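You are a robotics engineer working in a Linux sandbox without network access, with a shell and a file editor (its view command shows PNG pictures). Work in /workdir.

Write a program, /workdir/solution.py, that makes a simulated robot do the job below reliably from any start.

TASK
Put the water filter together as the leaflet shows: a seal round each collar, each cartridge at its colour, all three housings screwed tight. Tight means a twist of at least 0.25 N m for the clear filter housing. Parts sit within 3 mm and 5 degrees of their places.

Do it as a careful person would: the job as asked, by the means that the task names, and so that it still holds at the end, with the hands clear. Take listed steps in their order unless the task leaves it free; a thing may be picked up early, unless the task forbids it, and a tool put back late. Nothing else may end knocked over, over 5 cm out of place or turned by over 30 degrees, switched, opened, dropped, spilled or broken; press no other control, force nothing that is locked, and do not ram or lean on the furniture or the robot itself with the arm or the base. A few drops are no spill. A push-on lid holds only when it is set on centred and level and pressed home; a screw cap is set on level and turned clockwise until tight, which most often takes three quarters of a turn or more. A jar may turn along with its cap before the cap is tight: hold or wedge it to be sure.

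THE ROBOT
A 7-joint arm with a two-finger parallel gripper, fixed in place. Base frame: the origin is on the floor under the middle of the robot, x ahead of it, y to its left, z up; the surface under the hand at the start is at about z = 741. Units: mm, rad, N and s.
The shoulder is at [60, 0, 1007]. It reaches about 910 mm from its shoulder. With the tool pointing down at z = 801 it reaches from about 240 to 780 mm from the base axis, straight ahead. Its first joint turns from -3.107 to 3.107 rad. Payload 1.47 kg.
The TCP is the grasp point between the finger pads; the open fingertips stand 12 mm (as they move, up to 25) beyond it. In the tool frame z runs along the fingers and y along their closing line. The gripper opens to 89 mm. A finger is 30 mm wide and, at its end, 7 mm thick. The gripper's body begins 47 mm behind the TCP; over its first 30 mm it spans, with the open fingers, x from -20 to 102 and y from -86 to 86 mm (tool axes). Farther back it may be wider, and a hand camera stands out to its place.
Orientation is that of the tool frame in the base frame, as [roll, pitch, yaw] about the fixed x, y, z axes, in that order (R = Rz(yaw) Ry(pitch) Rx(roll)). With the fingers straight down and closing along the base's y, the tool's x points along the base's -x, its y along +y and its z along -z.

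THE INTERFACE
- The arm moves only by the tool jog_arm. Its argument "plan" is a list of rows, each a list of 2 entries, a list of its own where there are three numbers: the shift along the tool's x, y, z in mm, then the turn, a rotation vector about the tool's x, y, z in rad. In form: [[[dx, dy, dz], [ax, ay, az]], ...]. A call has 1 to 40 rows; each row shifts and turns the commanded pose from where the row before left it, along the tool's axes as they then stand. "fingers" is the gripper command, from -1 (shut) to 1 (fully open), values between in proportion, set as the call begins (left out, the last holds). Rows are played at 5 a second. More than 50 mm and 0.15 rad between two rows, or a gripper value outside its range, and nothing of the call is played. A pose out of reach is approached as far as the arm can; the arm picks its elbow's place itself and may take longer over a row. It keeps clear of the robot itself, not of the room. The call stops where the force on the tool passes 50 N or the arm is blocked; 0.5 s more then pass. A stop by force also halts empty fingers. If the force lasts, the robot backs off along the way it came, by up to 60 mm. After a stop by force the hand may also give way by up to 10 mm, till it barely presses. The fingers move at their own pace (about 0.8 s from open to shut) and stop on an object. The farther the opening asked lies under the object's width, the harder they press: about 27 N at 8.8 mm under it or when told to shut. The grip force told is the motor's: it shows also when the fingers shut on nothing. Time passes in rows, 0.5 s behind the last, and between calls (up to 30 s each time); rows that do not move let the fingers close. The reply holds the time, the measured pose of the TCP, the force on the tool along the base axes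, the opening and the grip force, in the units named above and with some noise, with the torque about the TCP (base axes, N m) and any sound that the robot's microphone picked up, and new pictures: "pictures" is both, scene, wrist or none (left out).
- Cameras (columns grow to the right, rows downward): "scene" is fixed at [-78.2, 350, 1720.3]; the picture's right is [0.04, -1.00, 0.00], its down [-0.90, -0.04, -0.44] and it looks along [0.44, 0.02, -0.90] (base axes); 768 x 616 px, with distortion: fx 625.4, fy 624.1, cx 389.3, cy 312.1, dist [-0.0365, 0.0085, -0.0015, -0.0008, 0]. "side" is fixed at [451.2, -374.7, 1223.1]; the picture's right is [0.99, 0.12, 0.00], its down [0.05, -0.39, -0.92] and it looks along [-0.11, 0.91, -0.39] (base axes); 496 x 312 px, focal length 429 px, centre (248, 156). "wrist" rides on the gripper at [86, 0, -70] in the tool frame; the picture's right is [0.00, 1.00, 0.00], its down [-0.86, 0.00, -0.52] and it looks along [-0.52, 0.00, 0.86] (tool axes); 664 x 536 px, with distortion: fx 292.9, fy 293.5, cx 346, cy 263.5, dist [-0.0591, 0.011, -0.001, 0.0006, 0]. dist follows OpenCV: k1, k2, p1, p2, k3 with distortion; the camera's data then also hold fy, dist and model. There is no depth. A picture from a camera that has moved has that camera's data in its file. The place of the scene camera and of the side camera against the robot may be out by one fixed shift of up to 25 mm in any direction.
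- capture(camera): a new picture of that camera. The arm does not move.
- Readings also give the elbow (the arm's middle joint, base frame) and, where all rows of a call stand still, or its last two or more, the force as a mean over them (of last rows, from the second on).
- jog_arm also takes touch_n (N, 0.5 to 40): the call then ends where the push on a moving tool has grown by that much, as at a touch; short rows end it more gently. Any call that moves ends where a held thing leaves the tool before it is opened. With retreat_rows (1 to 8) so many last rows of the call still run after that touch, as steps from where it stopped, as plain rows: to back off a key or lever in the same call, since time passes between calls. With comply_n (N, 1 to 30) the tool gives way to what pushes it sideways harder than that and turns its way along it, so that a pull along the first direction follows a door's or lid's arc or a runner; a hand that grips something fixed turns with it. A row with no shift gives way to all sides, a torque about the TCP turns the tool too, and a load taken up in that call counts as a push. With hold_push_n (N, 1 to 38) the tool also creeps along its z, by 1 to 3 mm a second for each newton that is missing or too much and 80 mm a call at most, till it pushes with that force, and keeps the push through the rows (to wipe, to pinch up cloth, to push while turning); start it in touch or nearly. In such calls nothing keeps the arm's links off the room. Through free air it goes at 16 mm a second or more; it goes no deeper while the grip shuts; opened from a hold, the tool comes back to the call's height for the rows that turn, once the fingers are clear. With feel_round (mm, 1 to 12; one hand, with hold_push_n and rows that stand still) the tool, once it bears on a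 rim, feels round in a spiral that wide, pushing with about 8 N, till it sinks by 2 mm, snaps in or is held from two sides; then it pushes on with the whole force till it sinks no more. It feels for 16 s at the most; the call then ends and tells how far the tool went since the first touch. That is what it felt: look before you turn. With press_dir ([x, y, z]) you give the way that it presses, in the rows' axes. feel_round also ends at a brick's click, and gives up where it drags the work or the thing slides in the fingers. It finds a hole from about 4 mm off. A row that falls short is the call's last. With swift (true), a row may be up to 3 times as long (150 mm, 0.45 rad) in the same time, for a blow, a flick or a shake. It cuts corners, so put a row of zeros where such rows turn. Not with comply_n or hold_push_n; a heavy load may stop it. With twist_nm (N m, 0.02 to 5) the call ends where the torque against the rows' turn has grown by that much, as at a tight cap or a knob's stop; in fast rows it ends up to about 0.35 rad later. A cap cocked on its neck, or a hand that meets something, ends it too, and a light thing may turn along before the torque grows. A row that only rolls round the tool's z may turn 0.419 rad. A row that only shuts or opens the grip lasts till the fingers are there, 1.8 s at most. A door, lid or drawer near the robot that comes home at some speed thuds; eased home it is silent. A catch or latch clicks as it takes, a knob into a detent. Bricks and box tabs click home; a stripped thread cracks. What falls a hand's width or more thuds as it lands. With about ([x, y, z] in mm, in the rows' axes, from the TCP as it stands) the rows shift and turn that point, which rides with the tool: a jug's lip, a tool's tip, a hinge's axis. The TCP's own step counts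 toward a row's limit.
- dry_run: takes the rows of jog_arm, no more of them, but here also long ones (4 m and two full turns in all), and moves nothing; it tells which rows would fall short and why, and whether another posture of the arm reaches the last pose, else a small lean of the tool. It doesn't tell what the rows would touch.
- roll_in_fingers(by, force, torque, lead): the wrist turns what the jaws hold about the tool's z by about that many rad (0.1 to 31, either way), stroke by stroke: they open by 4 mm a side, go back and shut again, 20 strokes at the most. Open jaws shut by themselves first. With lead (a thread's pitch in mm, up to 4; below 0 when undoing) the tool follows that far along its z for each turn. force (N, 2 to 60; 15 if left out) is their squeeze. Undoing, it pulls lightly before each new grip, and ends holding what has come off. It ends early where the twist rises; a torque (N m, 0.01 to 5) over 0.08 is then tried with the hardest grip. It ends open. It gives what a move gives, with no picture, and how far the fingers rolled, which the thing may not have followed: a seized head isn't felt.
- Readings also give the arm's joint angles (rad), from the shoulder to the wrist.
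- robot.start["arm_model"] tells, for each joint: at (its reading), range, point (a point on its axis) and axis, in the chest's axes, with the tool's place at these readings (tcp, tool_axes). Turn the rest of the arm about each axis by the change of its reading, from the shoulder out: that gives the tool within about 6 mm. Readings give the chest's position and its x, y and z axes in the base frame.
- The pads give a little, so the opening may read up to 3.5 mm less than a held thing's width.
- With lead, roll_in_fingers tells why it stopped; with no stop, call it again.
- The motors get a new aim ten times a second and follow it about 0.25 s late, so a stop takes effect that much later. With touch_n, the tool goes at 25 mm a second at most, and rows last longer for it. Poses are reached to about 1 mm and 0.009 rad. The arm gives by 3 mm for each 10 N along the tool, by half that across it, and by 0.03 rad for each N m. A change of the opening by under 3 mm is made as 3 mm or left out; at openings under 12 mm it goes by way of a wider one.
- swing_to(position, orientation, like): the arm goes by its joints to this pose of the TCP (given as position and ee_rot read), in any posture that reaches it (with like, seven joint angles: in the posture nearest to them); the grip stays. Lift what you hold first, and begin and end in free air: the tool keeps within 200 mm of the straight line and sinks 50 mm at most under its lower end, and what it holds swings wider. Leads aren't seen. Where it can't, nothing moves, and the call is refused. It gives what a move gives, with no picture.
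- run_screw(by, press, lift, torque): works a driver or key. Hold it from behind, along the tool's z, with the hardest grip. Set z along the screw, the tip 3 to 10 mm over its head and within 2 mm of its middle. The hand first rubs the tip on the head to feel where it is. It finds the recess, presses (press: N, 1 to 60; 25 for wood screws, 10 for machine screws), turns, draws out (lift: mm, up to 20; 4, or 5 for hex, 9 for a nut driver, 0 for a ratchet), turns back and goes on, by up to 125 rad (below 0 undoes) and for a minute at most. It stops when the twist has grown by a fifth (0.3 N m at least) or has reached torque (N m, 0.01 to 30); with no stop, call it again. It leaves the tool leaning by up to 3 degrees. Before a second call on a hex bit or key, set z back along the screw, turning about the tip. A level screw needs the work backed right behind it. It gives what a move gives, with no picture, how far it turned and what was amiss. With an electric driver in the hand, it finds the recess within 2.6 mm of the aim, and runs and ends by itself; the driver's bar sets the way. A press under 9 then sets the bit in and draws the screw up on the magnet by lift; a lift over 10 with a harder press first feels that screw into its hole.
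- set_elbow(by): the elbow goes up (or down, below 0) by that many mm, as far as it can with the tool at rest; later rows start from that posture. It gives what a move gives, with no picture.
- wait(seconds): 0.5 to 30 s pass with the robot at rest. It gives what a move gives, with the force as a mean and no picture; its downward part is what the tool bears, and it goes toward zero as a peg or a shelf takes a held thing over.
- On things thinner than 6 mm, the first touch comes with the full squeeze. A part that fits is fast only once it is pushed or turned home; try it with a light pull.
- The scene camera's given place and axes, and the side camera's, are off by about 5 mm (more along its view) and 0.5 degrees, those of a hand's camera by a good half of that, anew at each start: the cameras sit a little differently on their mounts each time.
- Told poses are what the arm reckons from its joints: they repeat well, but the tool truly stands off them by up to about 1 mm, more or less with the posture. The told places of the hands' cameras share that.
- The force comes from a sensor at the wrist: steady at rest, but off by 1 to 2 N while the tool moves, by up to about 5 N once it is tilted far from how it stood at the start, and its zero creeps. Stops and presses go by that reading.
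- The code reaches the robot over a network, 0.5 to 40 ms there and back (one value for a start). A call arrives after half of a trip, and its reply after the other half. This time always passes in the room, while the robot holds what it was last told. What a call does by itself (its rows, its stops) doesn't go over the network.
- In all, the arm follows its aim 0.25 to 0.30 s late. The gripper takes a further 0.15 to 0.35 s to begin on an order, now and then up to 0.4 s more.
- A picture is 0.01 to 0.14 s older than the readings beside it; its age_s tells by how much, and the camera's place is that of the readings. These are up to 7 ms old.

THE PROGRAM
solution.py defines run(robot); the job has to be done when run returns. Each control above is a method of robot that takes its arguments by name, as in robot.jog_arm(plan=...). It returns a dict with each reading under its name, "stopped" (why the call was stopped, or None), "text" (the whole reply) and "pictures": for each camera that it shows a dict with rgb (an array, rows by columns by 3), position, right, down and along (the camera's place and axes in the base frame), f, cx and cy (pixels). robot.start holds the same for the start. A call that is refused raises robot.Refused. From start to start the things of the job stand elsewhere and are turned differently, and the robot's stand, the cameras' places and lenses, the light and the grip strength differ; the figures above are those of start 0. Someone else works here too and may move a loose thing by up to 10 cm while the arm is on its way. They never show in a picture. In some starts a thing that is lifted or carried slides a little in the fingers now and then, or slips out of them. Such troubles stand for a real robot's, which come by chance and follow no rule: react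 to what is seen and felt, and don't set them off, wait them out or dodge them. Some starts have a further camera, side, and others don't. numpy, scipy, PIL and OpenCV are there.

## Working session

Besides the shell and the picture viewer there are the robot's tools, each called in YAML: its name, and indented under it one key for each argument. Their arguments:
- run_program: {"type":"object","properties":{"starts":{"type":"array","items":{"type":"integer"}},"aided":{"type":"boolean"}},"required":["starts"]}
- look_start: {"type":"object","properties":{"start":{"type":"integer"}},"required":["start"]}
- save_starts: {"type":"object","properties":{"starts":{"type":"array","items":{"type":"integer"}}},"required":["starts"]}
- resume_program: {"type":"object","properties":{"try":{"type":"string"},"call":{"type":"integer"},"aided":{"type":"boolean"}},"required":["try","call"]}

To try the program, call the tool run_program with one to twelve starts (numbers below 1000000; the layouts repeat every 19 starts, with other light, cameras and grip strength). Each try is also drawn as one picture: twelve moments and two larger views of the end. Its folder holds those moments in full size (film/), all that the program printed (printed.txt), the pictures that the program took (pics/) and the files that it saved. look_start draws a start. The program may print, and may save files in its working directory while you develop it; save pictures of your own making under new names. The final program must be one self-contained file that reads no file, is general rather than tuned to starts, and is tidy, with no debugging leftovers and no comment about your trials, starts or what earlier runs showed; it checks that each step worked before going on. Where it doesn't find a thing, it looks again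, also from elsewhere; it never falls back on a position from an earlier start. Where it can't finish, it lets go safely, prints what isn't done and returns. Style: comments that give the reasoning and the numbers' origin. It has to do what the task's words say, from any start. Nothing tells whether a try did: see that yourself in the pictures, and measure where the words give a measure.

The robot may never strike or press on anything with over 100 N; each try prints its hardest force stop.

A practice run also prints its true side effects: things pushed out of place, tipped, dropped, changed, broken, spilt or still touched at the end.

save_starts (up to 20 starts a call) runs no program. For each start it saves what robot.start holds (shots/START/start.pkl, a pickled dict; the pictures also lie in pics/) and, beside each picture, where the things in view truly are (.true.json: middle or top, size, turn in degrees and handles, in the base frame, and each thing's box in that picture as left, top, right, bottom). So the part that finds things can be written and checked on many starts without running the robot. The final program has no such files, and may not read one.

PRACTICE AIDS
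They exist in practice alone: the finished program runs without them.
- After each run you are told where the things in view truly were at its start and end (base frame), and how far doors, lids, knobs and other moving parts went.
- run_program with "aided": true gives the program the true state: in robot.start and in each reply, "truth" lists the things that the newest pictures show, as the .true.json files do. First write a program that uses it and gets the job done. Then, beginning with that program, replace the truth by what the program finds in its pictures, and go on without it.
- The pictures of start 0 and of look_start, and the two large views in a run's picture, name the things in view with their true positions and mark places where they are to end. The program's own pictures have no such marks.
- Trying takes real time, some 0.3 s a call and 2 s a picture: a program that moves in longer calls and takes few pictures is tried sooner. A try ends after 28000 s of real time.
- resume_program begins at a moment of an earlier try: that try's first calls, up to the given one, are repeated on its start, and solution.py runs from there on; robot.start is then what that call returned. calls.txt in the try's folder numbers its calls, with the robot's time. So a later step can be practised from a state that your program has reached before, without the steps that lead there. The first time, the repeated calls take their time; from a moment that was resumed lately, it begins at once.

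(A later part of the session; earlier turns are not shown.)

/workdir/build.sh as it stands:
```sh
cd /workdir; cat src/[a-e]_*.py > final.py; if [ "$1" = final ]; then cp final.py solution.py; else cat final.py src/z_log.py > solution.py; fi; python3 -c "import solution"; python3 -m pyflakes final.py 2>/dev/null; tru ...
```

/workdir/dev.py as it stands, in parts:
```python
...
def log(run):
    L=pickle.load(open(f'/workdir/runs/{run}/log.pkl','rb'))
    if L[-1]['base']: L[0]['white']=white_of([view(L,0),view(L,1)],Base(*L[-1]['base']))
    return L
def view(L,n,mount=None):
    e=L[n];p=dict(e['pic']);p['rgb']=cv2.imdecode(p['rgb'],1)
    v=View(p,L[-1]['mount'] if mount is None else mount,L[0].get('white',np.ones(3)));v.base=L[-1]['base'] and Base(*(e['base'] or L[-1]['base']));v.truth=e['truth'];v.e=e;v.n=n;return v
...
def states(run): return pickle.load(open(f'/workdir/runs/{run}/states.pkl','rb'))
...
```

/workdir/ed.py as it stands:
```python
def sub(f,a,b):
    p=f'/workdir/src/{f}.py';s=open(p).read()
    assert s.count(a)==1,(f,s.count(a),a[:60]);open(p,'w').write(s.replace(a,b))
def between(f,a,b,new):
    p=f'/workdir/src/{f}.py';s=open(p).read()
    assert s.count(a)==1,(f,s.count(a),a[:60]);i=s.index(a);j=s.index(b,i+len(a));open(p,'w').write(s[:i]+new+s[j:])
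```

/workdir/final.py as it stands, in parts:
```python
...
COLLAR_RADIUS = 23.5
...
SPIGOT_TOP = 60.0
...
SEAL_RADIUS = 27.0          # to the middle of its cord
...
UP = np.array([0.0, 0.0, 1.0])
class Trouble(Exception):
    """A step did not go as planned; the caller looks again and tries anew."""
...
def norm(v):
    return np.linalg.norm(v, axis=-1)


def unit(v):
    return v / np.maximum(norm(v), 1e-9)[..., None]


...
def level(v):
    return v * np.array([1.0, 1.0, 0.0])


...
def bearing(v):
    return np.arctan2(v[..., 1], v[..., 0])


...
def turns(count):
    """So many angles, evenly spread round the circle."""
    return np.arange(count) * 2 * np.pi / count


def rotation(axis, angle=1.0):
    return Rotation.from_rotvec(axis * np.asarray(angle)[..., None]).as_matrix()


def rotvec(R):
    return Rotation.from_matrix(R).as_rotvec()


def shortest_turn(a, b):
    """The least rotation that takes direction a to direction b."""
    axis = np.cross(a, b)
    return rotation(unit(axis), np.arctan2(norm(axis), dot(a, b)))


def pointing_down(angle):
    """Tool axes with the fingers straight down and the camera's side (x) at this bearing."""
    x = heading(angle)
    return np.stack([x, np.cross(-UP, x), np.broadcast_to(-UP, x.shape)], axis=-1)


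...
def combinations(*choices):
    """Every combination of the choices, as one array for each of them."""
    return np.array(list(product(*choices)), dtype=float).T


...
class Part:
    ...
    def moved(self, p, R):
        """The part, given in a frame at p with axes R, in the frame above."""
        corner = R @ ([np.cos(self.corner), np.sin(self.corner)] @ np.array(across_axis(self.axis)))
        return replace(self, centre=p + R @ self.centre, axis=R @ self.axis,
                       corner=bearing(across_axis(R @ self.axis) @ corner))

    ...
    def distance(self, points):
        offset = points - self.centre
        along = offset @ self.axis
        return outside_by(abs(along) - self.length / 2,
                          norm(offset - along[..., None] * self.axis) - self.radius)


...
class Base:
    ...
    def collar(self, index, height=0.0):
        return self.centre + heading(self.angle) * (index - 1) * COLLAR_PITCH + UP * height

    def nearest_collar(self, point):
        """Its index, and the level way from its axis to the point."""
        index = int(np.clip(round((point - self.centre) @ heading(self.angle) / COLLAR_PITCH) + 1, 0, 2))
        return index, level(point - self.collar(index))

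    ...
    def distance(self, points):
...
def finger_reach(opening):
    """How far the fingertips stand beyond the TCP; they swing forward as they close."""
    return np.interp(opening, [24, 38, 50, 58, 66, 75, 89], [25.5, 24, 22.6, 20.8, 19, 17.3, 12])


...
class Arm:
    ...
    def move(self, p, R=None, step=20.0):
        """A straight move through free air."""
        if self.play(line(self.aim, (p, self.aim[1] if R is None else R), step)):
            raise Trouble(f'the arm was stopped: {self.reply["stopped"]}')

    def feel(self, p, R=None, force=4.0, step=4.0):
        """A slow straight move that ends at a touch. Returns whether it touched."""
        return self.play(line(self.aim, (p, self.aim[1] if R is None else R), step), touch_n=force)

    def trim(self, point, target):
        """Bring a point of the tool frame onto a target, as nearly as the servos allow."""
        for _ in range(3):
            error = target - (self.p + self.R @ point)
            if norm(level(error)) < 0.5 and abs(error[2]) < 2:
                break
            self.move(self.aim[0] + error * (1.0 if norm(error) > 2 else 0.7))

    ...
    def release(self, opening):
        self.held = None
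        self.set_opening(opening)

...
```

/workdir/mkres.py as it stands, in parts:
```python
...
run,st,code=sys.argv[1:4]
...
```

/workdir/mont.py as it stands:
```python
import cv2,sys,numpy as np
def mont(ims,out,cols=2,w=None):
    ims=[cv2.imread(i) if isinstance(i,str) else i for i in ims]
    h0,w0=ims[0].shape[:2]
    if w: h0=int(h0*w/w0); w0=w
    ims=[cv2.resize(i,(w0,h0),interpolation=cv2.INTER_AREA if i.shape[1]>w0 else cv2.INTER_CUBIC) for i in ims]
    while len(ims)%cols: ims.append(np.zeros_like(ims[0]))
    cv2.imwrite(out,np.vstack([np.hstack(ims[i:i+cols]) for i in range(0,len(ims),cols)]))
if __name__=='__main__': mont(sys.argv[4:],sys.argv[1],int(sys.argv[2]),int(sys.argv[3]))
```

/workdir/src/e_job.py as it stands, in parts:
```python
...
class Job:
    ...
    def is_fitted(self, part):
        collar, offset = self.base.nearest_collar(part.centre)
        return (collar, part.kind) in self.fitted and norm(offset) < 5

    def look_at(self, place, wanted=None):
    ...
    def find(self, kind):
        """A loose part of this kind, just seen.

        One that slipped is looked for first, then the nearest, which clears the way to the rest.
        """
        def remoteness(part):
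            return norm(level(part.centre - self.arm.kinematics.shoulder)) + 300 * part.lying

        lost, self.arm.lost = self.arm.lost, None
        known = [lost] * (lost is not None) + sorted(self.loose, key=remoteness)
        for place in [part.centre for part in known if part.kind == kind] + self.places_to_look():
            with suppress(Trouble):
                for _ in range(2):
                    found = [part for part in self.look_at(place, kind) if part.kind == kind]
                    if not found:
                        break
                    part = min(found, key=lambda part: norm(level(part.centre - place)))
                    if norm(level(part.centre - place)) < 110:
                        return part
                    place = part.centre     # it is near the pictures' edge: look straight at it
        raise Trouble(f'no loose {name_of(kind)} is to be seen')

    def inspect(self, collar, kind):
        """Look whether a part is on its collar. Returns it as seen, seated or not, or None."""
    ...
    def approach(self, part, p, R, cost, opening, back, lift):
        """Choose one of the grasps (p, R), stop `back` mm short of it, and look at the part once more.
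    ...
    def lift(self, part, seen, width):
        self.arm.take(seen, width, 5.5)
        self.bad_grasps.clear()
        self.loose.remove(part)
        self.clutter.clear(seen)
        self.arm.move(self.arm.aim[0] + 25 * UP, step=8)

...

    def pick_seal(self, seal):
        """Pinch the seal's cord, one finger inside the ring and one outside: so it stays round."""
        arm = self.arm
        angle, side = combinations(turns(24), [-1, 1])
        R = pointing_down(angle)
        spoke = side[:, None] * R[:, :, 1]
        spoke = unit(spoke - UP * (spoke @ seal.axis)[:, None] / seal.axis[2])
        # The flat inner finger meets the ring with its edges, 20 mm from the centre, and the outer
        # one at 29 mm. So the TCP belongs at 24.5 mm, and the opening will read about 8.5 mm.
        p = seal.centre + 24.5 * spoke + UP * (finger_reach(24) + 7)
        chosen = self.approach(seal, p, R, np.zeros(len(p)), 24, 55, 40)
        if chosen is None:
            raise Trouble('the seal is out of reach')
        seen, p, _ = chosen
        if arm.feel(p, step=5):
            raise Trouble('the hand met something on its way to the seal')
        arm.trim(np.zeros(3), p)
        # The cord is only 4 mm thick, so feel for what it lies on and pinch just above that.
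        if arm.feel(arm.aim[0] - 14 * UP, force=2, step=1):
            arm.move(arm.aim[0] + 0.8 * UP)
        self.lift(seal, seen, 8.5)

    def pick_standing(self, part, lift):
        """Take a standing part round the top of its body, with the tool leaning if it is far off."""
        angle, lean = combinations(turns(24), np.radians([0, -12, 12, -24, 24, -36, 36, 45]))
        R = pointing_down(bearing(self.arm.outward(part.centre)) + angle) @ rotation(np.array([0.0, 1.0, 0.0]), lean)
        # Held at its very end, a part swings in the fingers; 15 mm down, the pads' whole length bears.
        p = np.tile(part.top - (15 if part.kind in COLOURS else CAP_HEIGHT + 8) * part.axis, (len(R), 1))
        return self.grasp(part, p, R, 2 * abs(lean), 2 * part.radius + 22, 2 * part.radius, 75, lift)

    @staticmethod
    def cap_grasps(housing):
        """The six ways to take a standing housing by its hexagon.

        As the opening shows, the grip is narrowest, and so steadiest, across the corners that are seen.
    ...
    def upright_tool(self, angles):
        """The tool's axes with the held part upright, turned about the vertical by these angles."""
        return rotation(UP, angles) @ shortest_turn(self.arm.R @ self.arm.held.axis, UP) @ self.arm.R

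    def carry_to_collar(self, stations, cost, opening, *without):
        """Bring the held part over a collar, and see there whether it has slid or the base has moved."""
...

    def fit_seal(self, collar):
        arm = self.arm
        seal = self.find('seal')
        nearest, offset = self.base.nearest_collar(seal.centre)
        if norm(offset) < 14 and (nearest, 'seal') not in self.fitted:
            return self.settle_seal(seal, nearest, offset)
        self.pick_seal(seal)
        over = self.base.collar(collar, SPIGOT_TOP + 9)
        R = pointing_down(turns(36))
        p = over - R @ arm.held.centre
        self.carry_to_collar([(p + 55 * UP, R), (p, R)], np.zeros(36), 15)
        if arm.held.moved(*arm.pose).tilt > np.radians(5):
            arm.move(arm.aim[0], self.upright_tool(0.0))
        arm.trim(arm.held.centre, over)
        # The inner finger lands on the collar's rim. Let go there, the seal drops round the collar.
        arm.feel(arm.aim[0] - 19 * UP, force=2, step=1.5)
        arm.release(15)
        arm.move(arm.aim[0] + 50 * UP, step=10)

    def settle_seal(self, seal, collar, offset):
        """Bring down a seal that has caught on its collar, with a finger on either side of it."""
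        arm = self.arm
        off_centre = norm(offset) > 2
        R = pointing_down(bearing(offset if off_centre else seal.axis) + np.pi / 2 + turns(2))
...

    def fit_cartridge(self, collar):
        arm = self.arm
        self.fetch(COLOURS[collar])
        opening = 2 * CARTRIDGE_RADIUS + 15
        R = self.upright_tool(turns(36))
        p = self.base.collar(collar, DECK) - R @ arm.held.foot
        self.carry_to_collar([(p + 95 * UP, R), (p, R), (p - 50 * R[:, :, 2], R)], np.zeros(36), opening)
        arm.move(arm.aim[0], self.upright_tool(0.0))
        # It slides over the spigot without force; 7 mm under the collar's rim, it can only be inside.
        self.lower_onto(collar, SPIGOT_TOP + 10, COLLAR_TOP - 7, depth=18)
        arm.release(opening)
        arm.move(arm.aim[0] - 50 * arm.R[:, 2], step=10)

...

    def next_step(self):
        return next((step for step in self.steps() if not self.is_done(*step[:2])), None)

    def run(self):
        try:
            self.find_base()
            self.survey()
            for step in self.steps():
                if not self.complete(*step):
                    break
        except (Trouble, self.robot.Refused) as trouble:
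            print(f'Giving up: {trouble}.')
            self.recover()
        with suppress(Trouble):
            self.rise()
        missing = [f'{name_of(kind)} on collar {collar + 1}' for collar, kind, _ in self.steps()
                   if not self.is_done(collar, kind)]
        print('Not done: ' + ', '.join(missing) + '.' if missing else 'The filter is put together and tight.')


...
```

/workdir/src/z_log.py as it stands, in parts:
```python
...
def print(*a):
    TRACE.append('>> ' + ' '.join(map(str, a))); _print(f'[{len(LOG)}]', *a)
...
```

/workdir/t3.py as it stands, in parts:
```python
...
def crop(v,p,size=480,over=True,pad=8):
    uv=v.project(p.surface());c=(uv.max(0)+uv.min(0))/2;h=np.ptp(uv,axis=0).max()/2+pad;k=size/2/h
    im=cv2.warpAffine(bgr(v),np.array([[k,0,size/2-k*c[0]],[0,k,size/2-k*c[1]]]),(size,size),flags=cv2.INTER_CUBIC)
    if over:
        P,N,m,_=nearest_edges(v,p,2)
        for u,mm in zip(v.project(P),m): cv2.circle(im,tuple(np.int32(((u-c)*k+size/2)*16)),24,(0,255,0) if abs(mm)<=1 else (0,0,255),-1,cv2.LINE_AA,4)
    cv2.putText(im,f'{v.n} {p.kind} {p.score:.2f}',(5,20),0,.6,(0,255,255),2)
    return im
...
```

```bash
cd /workdir && cat ed.py dev.py mkres.py tr.sh t3.py; ls; ls tries 2>/dev/null | tail -20
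```

```text
def sub(f,a,b):
    p=f'/workdir/src/{f}.py';s=open(p).read()
    assert s.count(a)==1,(f,s.count(a),a[:60]);open(p,'w').write(s.replace(a,b))
def between(f,a,b,new):
    p=f'/workdir/src/{f}.py';s=open(p).read()
    assert s.count(a)==1,(f,s.count(a),a[:60]);i=s.index(a);j=s.index(b,i+len(a));open(p,'w').write(s[:i]+new+s[j:])
import pickle,glob,cv2,numpy as np,os,sys,time
np.set_printoptions(precision=2,suppress=True,linewidth=200)
for f in sorted(glob.glob('/workdir/src/[a-e]_*.py')): exec(compile(open(f).read(),f,'exec'))
from mont import mont
def log(run):
    L=pickle.load(open(f'/workdir/runs/{run}/log.pkl','rb'))
    if L[-1]['base']: L[0]['white']=white_of([view(L,0),view(L,1)],Base(*L[-1]['base']))
    return L
def view(L,n,mount=None):
    e=L[n];p=dict(e['pic']);p['rgb']=cv2.imdecode(p['rgb'],1)
    v=View(p,L[-1]['mount'] if mount is None else mount,L[0].get('white',np.ones(3)));v.base=L[-1]['base'] and Base(*(e['base'] or L[-1]['base']));v.truth=e['truth'];v.e=e;v.n=n;return v
def bgr(v):
    im=np.ascontiguousarray(cv2.imdecode(v.e['pic']['rgb'],1)[...,::-1]);cv2.putText(im,str(v.n),(5,22),0,.8,(0,255,255),2);return im
if __name__=='__main__':
    ims=[]
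    for a in sys.argv[3:]:
        if 'start' in a: L=log(a)
        else: ims.append(bgr(view(L,int(a))))
    mont(ims,'v/a.png',int(sys.argv[1]),int(sys.argv[2]))
import zlib
_s=open('/workdir/src/z_log.py').read();exec(_s[_s.index('def thaw'):_s.index('STATES = []')])
class Moved(Exception): pass
class Fake:
    class Refused(Exception): pass
    def __init__(s,arm): s.arm=arm;s.t=0;s.cmd=arm.aim;s.width=None
    def jog_arm(s,plan,fingers=None,**o):
        a=s.arm;p,R=s.cmd;poses=[]
        for d,r in plan: p=p+R@d;R=R@rotation(np.array(r,float));poses.append((p,R))
        q=a.kinematics.follow(a.q,poses)
        if q is None: raise Trouble('FAKE: cannot follow')
        s.cmd=(p,R);s.t+=len(plan)*.2+.5
        w=a.opening if fingers is None else (fingers+1)*44.5 if fingers>-1 else s.width
        return {'position':p,'ee_rot':Rotation.from_matrix(R).as_euler('xyz'),'joint angles':q[-1],'grip_width':w,'stopped':None,'time':s.t}
def states(run): return pickle.load(open(f'/workdir/runs/{run}/states.pkl','rb'))
def job(run,n):
    j=thaw(pickle.loads(zlib.decompress(states(run)[n][2])));j.robot=j.arm.robot=Fake(j.arm);return j
def draw_map(j,extra=()):
    c=j.clutter;im=np.where(c.busy[...,None],np.uint8([60,60,60]),np.uint8([220,220,220]))
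    for t in j.things(j.table,j.clutter): im[t.distance(c.grid+25*UP)<0]=(200,100,0)
    im=cv2.resize(im,None,fx=2,fy=2,interpolation=0);px=lambda p:tuple(np.int32((p[:2]-c.grid[0,0,:2])/1.5))
    cv2.polylines(im,[cv2.convexHull(np.array([px(p) for p in j.on_table]))],True,(0,160,0))
    for r in (330,660): cv2.circle(im,px(j.arm.kinematics.shoulder),int(r/1.5),(0,0,255))
    for p in extra: cv2.circle(im,px(p),3,(255,0,255),-1)
    cv2.circle(im,px(j.arm.p),6,(0,200,255),2)
    return np.ascontiguousarray(im[150:850,150:850][::-1])
import sys,pickle,base64,os
os.system('bash /workdir/build.sh')
run,st,code=sys.argv[1:4]
if st.startswith('p'):
    e=pickle.load(open(f'runs/{run}/log.pkl','rb'))[int(st[1:])];e={k:e[k] for k in ('mount','base','leaflet','loose','fitted')}
    init=f'''e = pickle.loads(base64.b64decode({base64.b64encode(pickle.dumps(e))!r}))
    j = Job(robot); j.mount = e['mount']; j.base = Base(*e['base']); j.table = Table(j.base.centre[2]); j.leaflet = Leaflet(**e['leaflet'])
    j.clutter = Clutter(j.base.centre); j.loose = [Part(**p) for p in e['loose']]; j.fitted = {{k: j.base.seated(*k) for k in e['fitted']}}
    j.on_table = [p.centre for p in j.loose]'''
else:
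    s=pickle.load(open(f'runs/{run}/states.pkl','rb'))[int(st)];print(s[:2]);os.system(f'grep " {s[1]} s" runs/{run}/calls.txt')
    init=f'''j = thaw(pickle.loads(zlib.decompress(base64.b64decode({base64.b64encode(s[2])!r}))))
    j.robot = j.arm.robot = robot; j.arm.read(robot.start if 'position' in robot.start else robot.wait(seconds=0.5)); JOB.append(j)'''
open('solution.py','a').write(f'''
import base64
def _run(robot):
    {init}
    arm = j.arm
'''+''.join('    '+l+'\n' for l in code.split('\n')))
# tr.sh RUN FROM_PIC TO_PIC
sed -n "/^PIC $2 /,/^PIC $3 /p" /workdir/runs/$1/trace.txt | grep -v -E "view_of|^STATE" | sed -E 's/play<//; s/<(_?complete|run)//g; s/stopped in row//; s/: the force on the tool changed.*/ touch/; s/np.float64//; s/array//g; s/([0-9]\.[0-9][0-9])[0-9]+/\1/; s/  +/ /g; s/\[ /[/g' | cut -c1-${4:-170}
from dev import *
def crop(v,p,size=480,over=True,pad=8):
    uv=v.project(p.surface());c=(uv.max(0)+uv.min(0))/2;h=np.ptp(uv,axis=0).max()/2+pad;k=size/2/h
    im=cv2.warpAffine(bgr(v),np.array([[k,0,size/2-k*c[0]],[0,k,size/2-k*c[1]]]),(size,size),flags=cv2.INTER_CUBIC)
    if over:
        P,N,m,_=nearest_edges(v,p,2)
        for u,mm in zip(v.project(P),m): cv2.circle(im,tuple(np.int32(((u-c)*k+size/2)*16)),24,(0,255,0) if abs(mm)<=1 else (0,0,255),-1,cv2.LINE_AA,4)
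    cv2.putText(im,f'{v.n} {p.kind} {p.score:.2f}',(5,20),0,.6,(0,255,255),2)
    return im
def mid(v,B): return level(v.on_level(np.array([346.,178]),B.centre[2]+40))+UP*B.centre[2]
build.sh
cam0.py
dev.py
e1.py
ed.py
final.py
k1.py
lib0.py
m1.py
m2.py
m3.py
mkres.py
mont.py
pics
runs
shots
solution.py
src
start0
t1.py
t2.py
t3.py
t4.py
t5.py
t6.py
t7.py
t8.py
t9.py
tab.py
tr.sh
v
```

```bash
cd /workdir && ls runs | tail -12; cat runs/022_start3/printed.txt | cut -c1-200; python3 -c "
from dev import *
for i,s in enumerate(states('022_start3')): print(i,s[:2])
"; bash tr.sh 022_start3 22 34
```

```text
017_start6
018_start6
019_start6
020_start0
020_start13
020_start3
020_start6
021_start6
022_start13
022_start2
022_start3
022_start8
[26] Collar 2, seal: the seal left the fingers.
[28] Collar 2: the seal does not sit right.
[31] Collar 2, seal: the fingers shut to 0.0 mm on the seal, not to 8.5 mm.
[33] inspect: none 1 seal
[39] Collar 2: the seal does not sit right.
[43] Collar 2: the seal does not sit right.
[47] hand seal seen [-12.2  -3.1   5.4] tilt 20 true (array([-7.1, -3.7, 10.1]), 14)
[49] Collar 2: the seal does not sit right.
[53] Collar 2: the seal does not sit right.
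[61] hand seal seen [0. 0. 0.] tilt 23 true (array([ 6.1, -4.7,  9.6]), 14)
[63] Collar 3: the seal does not sit right.
[67] Collar 3: the seal does not sit right.
[69] Collar 3, seal: the arm was stopped: stopped in row 3: the held thing left the tool; the commanded pose is now the measured one.
[71] Collar 3: the seal does not sit right.
[75] Collar 3: the seal does not sit right.
[83] hand white seen [0. 0. 0.] tilt 0 true (array([ -0.4,  -0.9, -21.4]), 1)
[83] Collar 1, white cartridge: the arm fell short of its aim.
[85] inspect: none 0 white
[128] Traceback (most recent call last):
  File "solution.py", line 1835, in run
    try: _run(robot)
         ~~~~^^^^^^^
  File "solution.py", line 1745, in run
    Job(robot).run()
    ~~~~~~~~~~~~~~^^
  File "solution.py", line 1732, in run
    if not self.complete(*step):
           ~~~~~~~~~~~~~^^^^^^^
  File "solution.py", line 1830, in _complete
    def _complete(self, *a): snap(a[:2]); return _cp(self, *a)
                                                 ~~~^^^^^^^^^^
  File "solution.py", line 1706, in complete
    fit_part(collar)
    ~~~~~~~~^^^^^^^^
  File "solution.py", line 1585, in fit_housing
    self.set_housing_on(collar)
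    ~~~~~~~~~~~~~~~~~~~^^^^^^^^
  File "solution.py", line 1590, in set_housing_on
    self.fetch('housing')
    ~~~~~~~~~~^^^^^^^^^^^
  File "solution.py", line 1487, in fetch
    if not (self.set_down(upright) or part.lying and upright and self.set_down(False)):
            ~~~~~~~~~~~~~^^^^^^^^^
  File "solution.py", line 1449, in set_down
    cost += self.spot_cost(spots + end * held.length * R @ held.axis, held.radius) / 2
            ^^^^^^^^^^^^^^
AttributeError: 'Job' object has no attribute 'spot_cost'

[128] twists [0.59, 0.62]
0 ((0, 'seal'), 51.2)
1 ((1, 'seal'), 92.0)
2 (('the seal left the fingers',), 114.0)
3 (('the fingers shut to 0.0 mm on the seal, not to 8.5 mm',), 145.7)
4 ((2, 'seal'), 306.1)
5 (('the arm was stopped: stopped in row 3: the held thing left the tool; the commanded pose is now the measured one',), 404.3)
6 ((0, 'white'), 474.8)
7 (('the arm fell short of its aim',), 518.8)
8 (('the white cartridge did not come to rest on the table',), 526.7)
9 ((1, 'black'), 597.7)
10 ((2, 'orange'), 638.8)
11 ((0, 'housing'), 679.2)
12 ((1, 'housing'), 833.9)
13 ((2, 'housing'), 989.0)
inspect 0 seal (([-0.1, -0.9, 2.4]), 2, (1.0))
98.1 travel<go_best<approach<pick_seal n6 {} p[454.9 279.7 838.6] e[-0.1 -0.1 -0. ] F[-0.8, -0.4, 0.3] T0.01 w88.9 q[0.8 0.2 -0.2 2.2 0.1 0.8 0.3] 
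PIC 25 ['approach', 'pick_seal', 'fit_seal', 'complete']
100.1 set_opening<approach<pick_seal<fit_seal n2 {'fingers': -0.46} p[454.3 279.3 837.9] e[-0.7 -0.4 -0.7] F[-0.6, -0.8, -0.2] T0.0 w23.4 q[0.8 0.2 -0.2 2.2 0.1 0.8 0.3] 
100.9 move<approach<pick_seal<fit_seal n1 {} p[455.1 280. 840.2] e[0.1 -0.3 -0.4] F[-0.7, -0.4, -0.1] T0.0 w23.4 q[0.8 0.2 -0.2 2.2 0.1 0.8 0.3] 
103.7 feel<pick_seal<fit_seal n11 {'touch_n': 4.0} p[454.8 280.1 784.7] e[-0.2 -0.2 -0.9] F[-0.5, -0.4, -0.1] T0.0 w23.4 q[0.8 0.3 -0.2 2.2 0.1 0.6 0.3] 
106.4 feel<pick_seal<fit_seal n14 {'touch_n': 2} p[454.9 280.3 775.8] e[-0.1 -0. 4.2] F[-0.3, -0.7, 0.3] T0.0 w23.4 q[0.8 0.4 -0.2 2.2 0.1 0.6 0.3] 11 touch
107.2 move<pick_seal<fit_seal n1 {} p[454.9 280.2 776.7] e[0. -0.1 0.1] F[-0.3, -0.6, 0.0] T0.0 w23.4 q[0.8 0.4 -0.2 2.2 0.1 0.6 0.3] 
108.5 set_opening<take<lift<pick_seal<fit_seal n2 {'fingers': -1.0} p[454.8 280.2 776.7] e[-0.1 -0.1 0.1] F[-0.1, -0.8, 0.1] T0.0 w7.7 q[0.8 0.4 -0.2 2.2 0.1 0.6 0.3] 
109.9 move<lift<pick_seal<fit_seal n4 {} p[454.7 280.1 801.4] e[-0.2 -0.2 -0.2] F[-0.5, -0.4, -0.1] T0.0 w7.7 q[0.8 0.3 -0.2 2.2 0.1 0.7 0.3] 
114.0 travel<go_best<carry_to_collar<fit_seal n17 {} p[585.8 366. 885.4] e[0.2 -0.8 -0.1] F[-0.7, -0.9, -0.3] T-0.01 w0.0 q[0.8 0.7 -0.3 1.3 0.2 1.1 1.5] 17: the held thi
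!! ('the seal left the fingers',)
>> Collar 2, seal: the seal left the fingers.
115.5 set_opening<release<recover n2 {'fingers': -0.64} p[585.8 365.9 885.4] e[0. -0.1 0. ] F[-0.5, -0.6, -0.1] T0.0 w16.1 q[0.8 0.7 -0.3 1.3 0.2 1.1 1.5] 
118.7 feel<recover n13 {'touch_n': 10} p[585.4 366. 945.3] e[-0.2 -0.2 -0.1] F[-1.0, -0.6, -0.1] T0.0 w16.1 q[0.8 0.6 -0.3 1.2 0.2 1.3 1.5] 
inspect 1 seal (([-9. , -0.5, 9.7]), 5, (0.38))
>> Collar 2: the seal does not sit right.
133.2 travel<go_best<approach<pick_seal n12 {} p[573.4 354.2 882.7] e[0.7 -0.3 0.2] F[-0.6, -1.0, 0.1] T0.0 w88.9 q[0.7 0.6 -0.1 1.4 0.1 1.1 -1. ] 
PIC 30 ['approach', 'pick_seal', 'fit_seal', 'complete']
135.0 set_opening<approach<pick_seal<fit_seal n2 {'fingers': -0.46} p[573.3 354.1 882.6] e[0.3 -0.2 0. ] F[-0.5, -0.7, 0.2] T0.0 w23.4 q[0.7 0.6 -0.1 1.4 0.1 1.1 -1. ] 
135.8 move<approach<pick_seal<fit_seal n1 {} p[572.3 353.5 884.4] e[0.1 -0.9 -0.6] F[-0.8, -0.6, 0.0] T0.0 w23.4 q[0.7 0.6 -0.1 1.5 0.1 1.1 -1. ] 
138.5 feel<pick_seal<fit_seal n11 {'touch_n': 4.0} p[572.5 354. 829.4] e[0.3 -0.4 -0.6] F[-0.5, -0.6, 0.4] T0.01 w23.4 q[0.7 0.7 -0.1 1.5 0.1 1. -1. ] 
139.3 move<trim<pick_seal<fit_seal n1 {} p[572.5 354. 829.6] e[0.6 -0.7 -0.7] F[-0.6, -0.6, 0.3] T0.0 w23.4 q[0.7 0.7 -0.1 1.5 0.1 1. -1. ] 
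140.0 move<trim<pick_seal<fit_seal n1 {} p[571.8 354.9 831. ] e[0.1 -0.1 0.4] F[-0.7, -0.5, 0.1] T0.01 w23.4 q[0.7 0.7 -0.1 1.5 0.1 1. -1. ] 
140.8 move<trim<pick_seal<fit_seal n1 {} p[572.3 354.1 829.7] e[0.3 -0.6 -0.2] F[-0.8, -0.7, 0.3] T0.0 w23.4 q[0.7 0.7 -0.1 1.5 0.1 1. -1. ] 
143.4 feel<pick_seal<fit_seal n14 {'touch_n': 2} p[572.5 354.7 822.6] e[0.5 -0. 6.7] F[-1.0, -0.6, 0.9] T0.0 w23.4 q[0.7 0.7 -0.1 1.5 0.1 1. -1. ] 10 touch
144.1 move<pick_seal<fit_seal n1 {} p[572.3 354.6 823.5] e[-0.2 -0.1 0.1] F[-0.7, -0.7, 0.3] T0.01 w23.4 q[0.7 0.7 -0.1 1.5 0.1 1. -1. ] 
145.7 set_opening<take<lift<pick_seal<fit_seal n2 {'fingers': -1.0} p[572.3 354.7 823.5] e[-0.2 0. 0.1] F[-0.7, -0.5, 0.4] T0.0 w0.0 q[0.7 0.7 -0.1 1.5 0.1 1. -1. ] 
!! ('the fingers shut to 0.0 mm on the seal, not to 8.5 mm',)
>> Collar 2, seal: the fingers shut to 0.0 mm on the seal, not to 8.5 mm.
147.0 set_opening<release<recover n2 {'fingers': -0.64} p[572.3 354.7 823.5] e[0. 0. 0.] F[-0.8, -0.5, 0.4] T0.0 w16.1 q[0.7 0.7 -0.1 1.5 0.1 1. -1. ] 
150.0 feel<recover n12 {'touch_n': 10} p[572.1 354.4 883.5] e[-0.3 -0.5 0. ] F[-0.5, -0.7, 0.0] T0.0 w16.1 q[0.7 0.6 -0.1 1.5 0.1 1.1 -1. ] 
inspect 1 seal None
>> inspect: none 1 seal
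```

```bash
cd /workdir && cat > t10.py <<'E'
from t3 import *
L=log('022_start3');ims=[]
for n in (27,28,62,63):
    v=view(L,n)
    rings=[t for t in v.truth if 'ring' in t['name'].lower() or 'seal' in t['name'].lower()]
    t=max(rings,key=lambda t:t.get('tilt',0));print(n,t)
    ims.append(crop(v,Part('seal',np.array(t['centre'],float),UP),over=False,pad=25))
mont(ims,'v/a.png',4,1600)
E
python3 t10.py
```

```text
27 {'name': 'red seal ring', 'centre': [550.0, 354.0, 789.0], 'size': [58.0, 58.0, 4.0], 'yaw': -67.0, 'tilt': 22, 'foot_top_z': [773.0, 805.0]}
28 {'name': 'red seal ring', 'centre': [550.0, 354.0, 789.0], 'size': [58.0, 58.0, 4.0], 'yaw': -67.0, 'tilt': 22, 'foot_top_z': [773.0, 805.0]}
62 {'name': 'red seal ring', 'centre': [632.0, 292.0, 789.0], 'size': [58.0, 58.0, 4.0], 'yaw': 37.0, 'tilt': 21, 'foot_top_z': [777.0, 802.0]}
63 {'name': 'red seal ring', 'centre': [632.0, 292.0, 789.0], 'size': [58.0, 58.0, 4.0], 'yaw': 37.0, 'tilt': 21, 'foot_top_z': [777.0, 802.0]}
```

View /workdir/v/a.png

```text
read_image /workdir/v/a.png failed: ret.returncode=1, ret.stderr=b'convert: the picture is 6400x1600 pixels; each side may be at most 4096\n'
```

```bash
cd /workdir && bash tr.sh 022_start3 46 49 | head -30; echo; bash tr.sh 022_start3 60 63 | head -30; grep -n "^PIC \(27\|28\|29\|62\|63\|64\) " -B1 runs/022_start3/trace.txt | cut -c1-90; head -3 runs/022_start3/calls.txt
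```

```text
PIC 46 ['carry_to_collar', 'fit_seal', 'complete', '_complete']
>> hand seal seen [-12.2 -3.1 5.4] tilt 20 true (([-7.1, -3.7, 10.1]), 14)
244.6 move<fit_seal n3 {} p[582.2 337.7 898.5] e[-0.7 0.4 0.5] F[-0.6, -0.8, -0.3] T0.0 w4.5 q[0.5 0.4 0. 1.8 0.3 0.7 -0.4] 
245.9 move<trim<fit_seal n4 {} p[590.5 330.7 835.5] e[-0.7 0.3 0.1] F[-0.6, -1.1, 0.2] T0.01 w4.5 q[0.5 0.5 0. 1.8 0.3 0.5 -0.5] 
249.1 feel<fit_seal n13 {'touch_n': 2} p[591.5 330.7 817.2] e[0.3 0.3 0.8] F[-0.8, -1.2, 2.0] T0.0 w4.5 q[0.5 0.5 0. 1.8 0.4 0.5 -0.5] 
250.4 set_opening<release<fit_seal n2 {'fingers': -0.66} p[591.1 331.2 816.9] e[-0.1 0.8 0.5] F[0.9, -2.3, 2.0] T0.03 w15.0 q[0.5 0.5 0. 1.8 0.4 0.5 -0.5] 
252.0 move<fit_seal n5 {} p[590.8 331.2 866.2] e[-0.4 0.8 -0.2] F[-0.8, -0.9, -0.2] T0.0 w14.7 q[0.5 0.5 -0. 1.8 0.4 0.6 -0.4] 
inspect 1 seal (([4.4, -2.6, 11.4]), 21, (1.0))
>> Collar 2: the seal does not sit right.

PIC 60 ['carry_to_collar', 'fit_seal', 'complete', '_complete']
>> hand seal seen [0. 0. 0.] tilt 23 true (([6.1, -4.7, 9.6]), 14)
333.5 move<fit_seal n4 {} p[606. 288.5 896.8] e[-0.3 -0.2 0.4] F[-1.2, -1.0, 0.1] T0.0 w3.5 q[0.5 0.3 -0.1 1.9 0.3 0.5 -1.9] 
334.8 move<trim<fit_seal n4 {} p[598.6 280.6 830.3] e[0.4 0.2 0.1] F[-0.5, -0.4, 0.3] T0.01 w3.5 q[0.5 0.4 0. 2. 0.4 0.3 -2. ] 
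335.6 move<trim<fit_seal n1 {} p[598.1 280.5 830.3] e[0.4 0.4 -0.1] F[-0.3, -1.0, 0.1] T0.03 w3.5 q[0.5 0.4 0. 2. 0.4 0.3 -2. ] 
338.2 feel<fit_seal n13 {'touch_n': 2} p[597.2 279.7 817.4] e[-0.5 -0.4 6. ] F[-0.8, -1.1, 0.2] T0.03 w3.5 q[0.5 0.5 0. 2. 0.4 0.3 -2. ] 11 touch
339.6 set_opening<release<fit_seal n2 {'fingers': -0.66} p[598.1 280. 817.4] e[0.9 0.3 0. ] F[-0.6, -1.1, 0.0] T0.04 w14.7 q[0.5 0.5 0. 2. 0.4 0.3 -2. ] 
341.1 move<fit_seal n5 {} p[597.6 279.4 867.7] e[0.4 -0.3 0.3] F[-0.5, -0.6, -0.3] T0.0 w14.7 q[0.5 0.4 -0. 2. 0.3 0.4 -1.9] 
inspect 2 seal (([3.4, -4.9, 10.7]), 21, (1.0))
>> Collar 3: the seal does not sit right.
89-126.3 play<travel<go_best<view_of<stereo n5 {} p[515.2 365.  954. ] e[-0.1 -0.3 -0.2] F
90:PIC 27 ['view_of', 'stereo', 'inspect', '_inspect']
--
93-127.6 play<travel<go_best<view_of<stereo n3 {} p[ 463.9  371.9 1079.4] e[-0.2  0.  -0.8
94:PIC 28 ['view_of', 'stereo', 'look_at', 'find']
95-129.2 play<travel<go_best<view_of<stereo n5 {} p[ 542.5  262.5 1080.8] e[-0.4  0.9  0.6
96:PIC 29 ['view_of', 'stereo', 'look_at', 'find']
--
257-348.9 play<travel<go_best<view_of<stereo n6 {} p[580.6 314.7 954.9] e[ 0.1 -0.3  0.7] 
258:PIC 62 ['view_of', 'stereo', 'inspect', '_inspect']
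--
261-350.2 play<travel<go_best<view_of<stereo n3 {} p[ 543.4  323.4 1079.3] e[-0.2 -0.6 -0.
262:PIC 63 ['view_of', 'stereo', 'look_at', 'find']
263-352.3 play<travel<go_best<view_of<stereo n7 {} p[ 605.7  203.9 1080.2] e[ 0.3  0.4 -0.
264:PIC 64 ['view_of', 'stereo', 'look_at', 'find']
1 5.4 s jog_arm
2 6.8 s jog_arm
3 6.8 s capture
```

```bash
cd /workdir && cat > t10.py <<'E'
from t3 import *
L=log('022_start3');ims=[]
for n in (26,27,46,60,61,62):
    v=view(L,n)
    rings=[t for t in v.truth if 'ring' in t['name'].lower() or 'seal' in t['name'].lower()]
    t=max(rings,key=lambda t:t.get('tilt',0));print(n,t)
    ims.append(crop(v,Part('seal',np.array(t['centre'],float),UP),over=False,pad=25))
mont(ims,'v/a.png',3,440)
E
python3 t10.py >/dev/null
```

```text
(no output)
```

View /workdir/v/a.png

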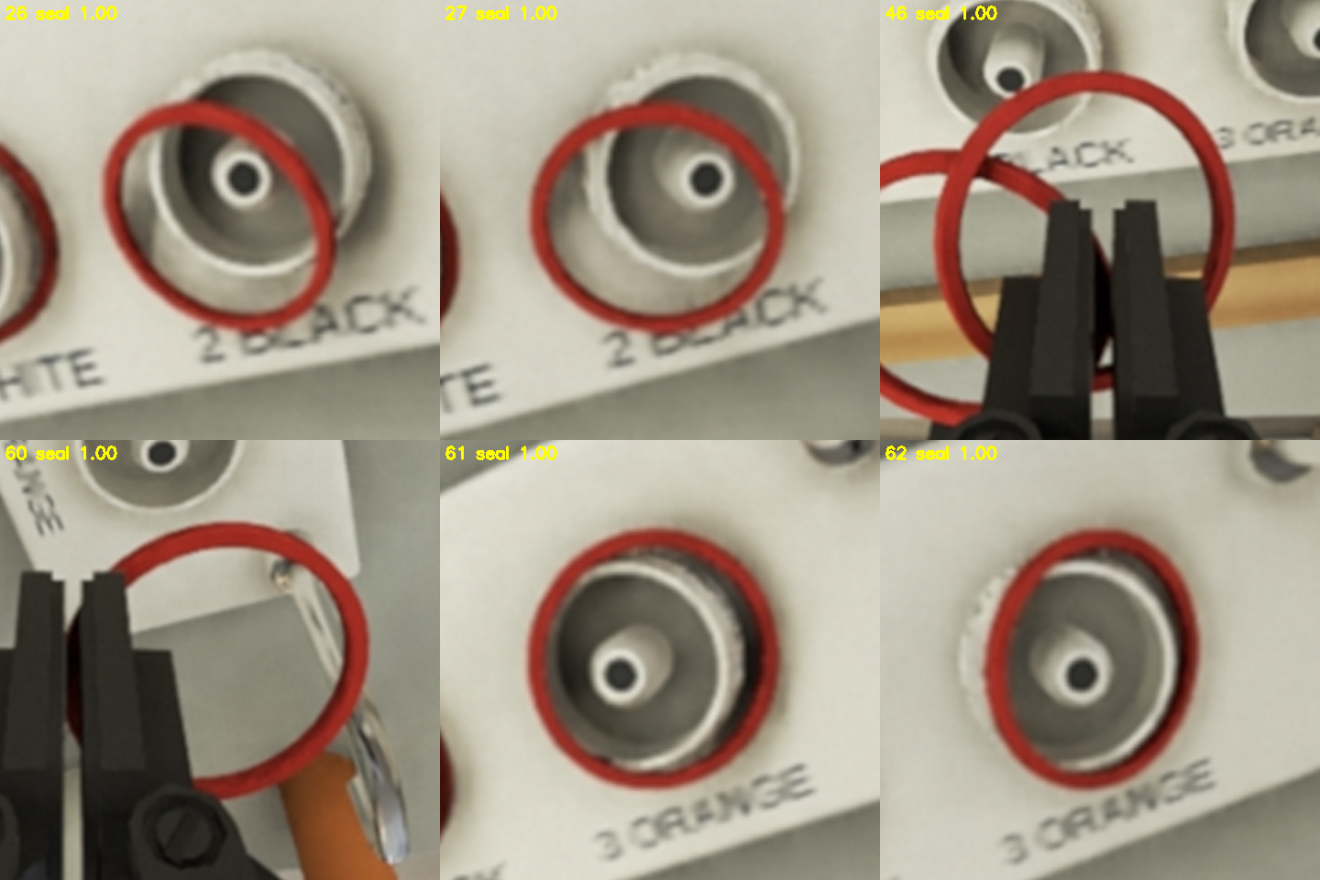

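```bash
cd /workdir && cp -r src src_bak1 && cat > e2.py <<'E'
from ed import *
between('e_job','    def pick_seal(self, seal):','    def pick_standing','''    def pick_seal(self, seal):
        """Pinch the seal's cord, one finger inside the ring and one outside: so it stays round.

        One that has fallen aslant or onto a collar leaves no room for that. It is taken from outside.
        """
        arm = self.arm
        aslant = seal.tilt > np.radians(8)
        if aslant or norm(self.base.nearest_collar(seal.centre)[1]) < SEAL_RADIUS + COLLAR_RADIUS:
            angle, share = combinations(turns(24), [1, 0.5, 0])
            R = rotation(rotvec(shortest_turn(UP, seal.axis)), share) @ pointing_down(angle + bearing(seal.axis))
            opening, width = 2 * seal.radius + 12, 2 * SEAL_RADIUS
            grip, cost = seal.centre, 2 * (1 - share) + 15 * seal.tilt * abs(np.sin(angle))
        else:
            angle, side = combinations(turns(24), [-1, 1])
            R = pointing_down(angle)
            spoke = side[:, None] * R[:, :, 1]
            spoke = unit(spoke - UP * (spoke @ seal.axis)[:, None] / seal.axis[2])
            # The flat inner finger meets the ring with its edges, 20 mm from the centre, and the outer
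            # one at 29 mm. So the TCP belongs at 24.5 mm, and the opening will read about 8.5 mm.
            opening, width = 24, 8.5
            grip, cost = seal.centre + 24.5 * spoke, np.zeros(len(R))
        chosen = self.approach(seal, grip - (finger_reach(opening) + 7) * R[:, :, 2], R, cost, opening, 55, 40)
        if chosen is None:
            raise Trouble('the seal is out of reach')
        seen, p, R = chosen
        if arm.feel(p, step=5):
            raise Trouble('the hand met something on its way to the seal')
        arm.trim(np.zeros(3), p)
        # The cord is only 4 mm thick, so feel for what it lies on and shut just above that.
        if arm.feel(arm.aim[0] + 13 * R[:, 2], force=2, step=1):
            arm.move(arm.aim[0] - (0.8 + finger_reach(width) - finger_reach(opening)) * R[:, 2])
        self.lift(seal, seen, width)

''')
between('e_job','    def fit_seal(self, collar):','    def fit_cartridge','''    def fit_seal(self, collar):
        arm = self.arm
        seal = self.find('seal')
        nearest, offset = self.base.nearest_collar(seal.centre)
        if norm(offset) < 5 and (nearest, 'seal') not in self.fitted:
            self.inspect(nearest, 'seal')
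            if (nearest, 'seal') in self.fitted:    # it has fallen round a collar by itself
                return
        self.pick_seal(seal)
        over = self.base.collar(collar, SPIGOT_TOP + 9)
        R = pointing_down(turns(36))
        p = over - R @ arm.held.centre
        opening = arm.opening + 8
        self.carry_to_collar([(p + 55 * UP, R), (p, R)], np.zeros(36), opening)
        if arm.held.moved(*arm.pose).tilt > np.radians(5):
            arm.move(arm.aim[0], self.upright_tool(0.0))
        arm.trim(arm.held.centre, over)
        # An inner finger lands on the collar's rim. Let go there, the seal drops round the collar.
        arm.feel(arm.aim[0] - 19 * UP, force=2, step=1.5)
        arm.release(opening)
        arm.move(arm.aim[0] + 50 * UP, step=10)

''')
between('e_job','    def next_step(self):','    def run(self):','')
sub('e_job',"in self.fitted and norm(offset) < 5\n","in self.fitted and norm(offset) < 5 and part.tilt < np.radians(12)\n")
sub('e_job','''        One that slipped is looked for first, then the nearest, which clears the way to the rest.
        """
        def remoteness(part):
            return norm(level(part.centre - self.arm.kinematics.shoulder)) + 300 * part.lying
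''','''        One that slipped or lies on the base is looked for first, then the nearest, which clears
        the way to the rest.
        """
        def remoteness(part):
            on_base = self.base.distance(level(part.centre) + UP * self.table.z) < 10
            return norm(level(part.centre - self.arm.kinematics.shoulder)) + 300 * part.lying - 1000 * on_base
''')
E
python3 e2.py && bash build.sh && grep -n " 126.3 s\| 348.9 s" runs/022_start3/calls.txt; python3 mkres.py 022_start3 3 "arm.lost = None; arm.held = None; arm.aim = arm.pose; j.bad_grasps = []
j.complete(1, 'seal', j.fit_seal)"
```

```text
82:82 126.3 s jog_arm
83:83 126.3 s capture
230:230 348.9 s jog_arm
231:231 348.9 s capture
98 145.7 s jog_arm
(('the fingers shut to 0.0 mm on the seal, not to 8.5 mm',), 145.7)
```

```bash
cd /workdir && python3 mkres.py 022_start3 2 "arm.held = None; arm.aim = arm.pose; j.bad_grasps = []
j.complete(1, 'seal', j.fit_seal)" && python3 -c "import solution"
```

```text
76 114.0 s jog_arm
(('the seal left the fingers',), 114.0)
```

resume_program:
  try: "022_start3"
  call: 83
  aided: true

```text
start 3: the program ran to its end; ended at 261 s after 89 calls; force stops 0; side effects: none; picture: runs/023_start3/film.png
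truly, at the start (base frame, mm): water filter base middle [582.0, 339.0, 802.0], turned -42.0 degrees; red seal ring middle [398.0, 312.0, 753.0], turned -41.0 degrees; white filter cartridge middle [728.0, 98.0, 794.0], turned -151.0 degrees; red seal ring middle [462.0, 256.0, 753.0], turned -41.0 degrees; black filter cartridge middle [647.0, 85.0, 794.0], turned -148.0 degrees; red seal ring middle [526.0, 200.0, 753.0], turned -41.0 degrees; orange filter cartridge middle [820.0, 161.0, 794.0], turned -93.0 degrees; clear filter housing middle [331.0, 431.0, 768.0], turned 42.0 degrees; clear filter housing middle [342.0, 564.0, 768.0], turned 150.0 degrees; clear filter housing middle [453.0, 663.0, 768.0], turned -18.0 degrees; seal rest middle [462.0, 256.0, 745.0], turned -41.0 degrees
truly, at the end (base frame, mm): water filter base middle [578.0, 343.0, 802.0], turned -43.0 degrees; red seal ring middle [500.0, 417.0, 779.0], turned -83.0 degrees; white filter cartridge middle [728.0, 98.0, 794.0], turned -151.0 degrees; red seal ring middle [562.0, 358.0, 779.0], turned -79.0 degrees; black filter cartridge middle [647.0, 85.0, 794.0], turned -148.0 degrees; red seal ring middle [526.0, 200.0, 753.0], turned -41.0 degrees; orange filter cartridge middle [820.0, 161.0, 794.0], turned -93.0 degrees; clear filter housing middle [331.0, 431.0, 768.0], turned 42.0 degrees; clear filter housing middle [342.0, 564.0, 768.0], turned 150.0 degrees; clear filter housing middle [453.0, 663.0, 768.0], turned -18.0 degrees; seal rest middle [462.0, 256.0, 745.0], turned -41.0 degrees; water filter leaflet middle [754.0, 522.0, 871.0], turned -51.0 degrees
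[3] Collar 2, seal: the seal left the fingers.
[5] Collar 2: the seal does not sit right.
[8] Collar 2, seal: the seal left the fingers.
[10] Collar 2: the seal does not sit right.
[15] Collar 2, seal: the seal left the fingers.
[17] Collar 2: the seal does not sit right.
[22] Collar 2, seal: the seal left the fingers.
[24] The filter base has been moved.
[26] twists []
```

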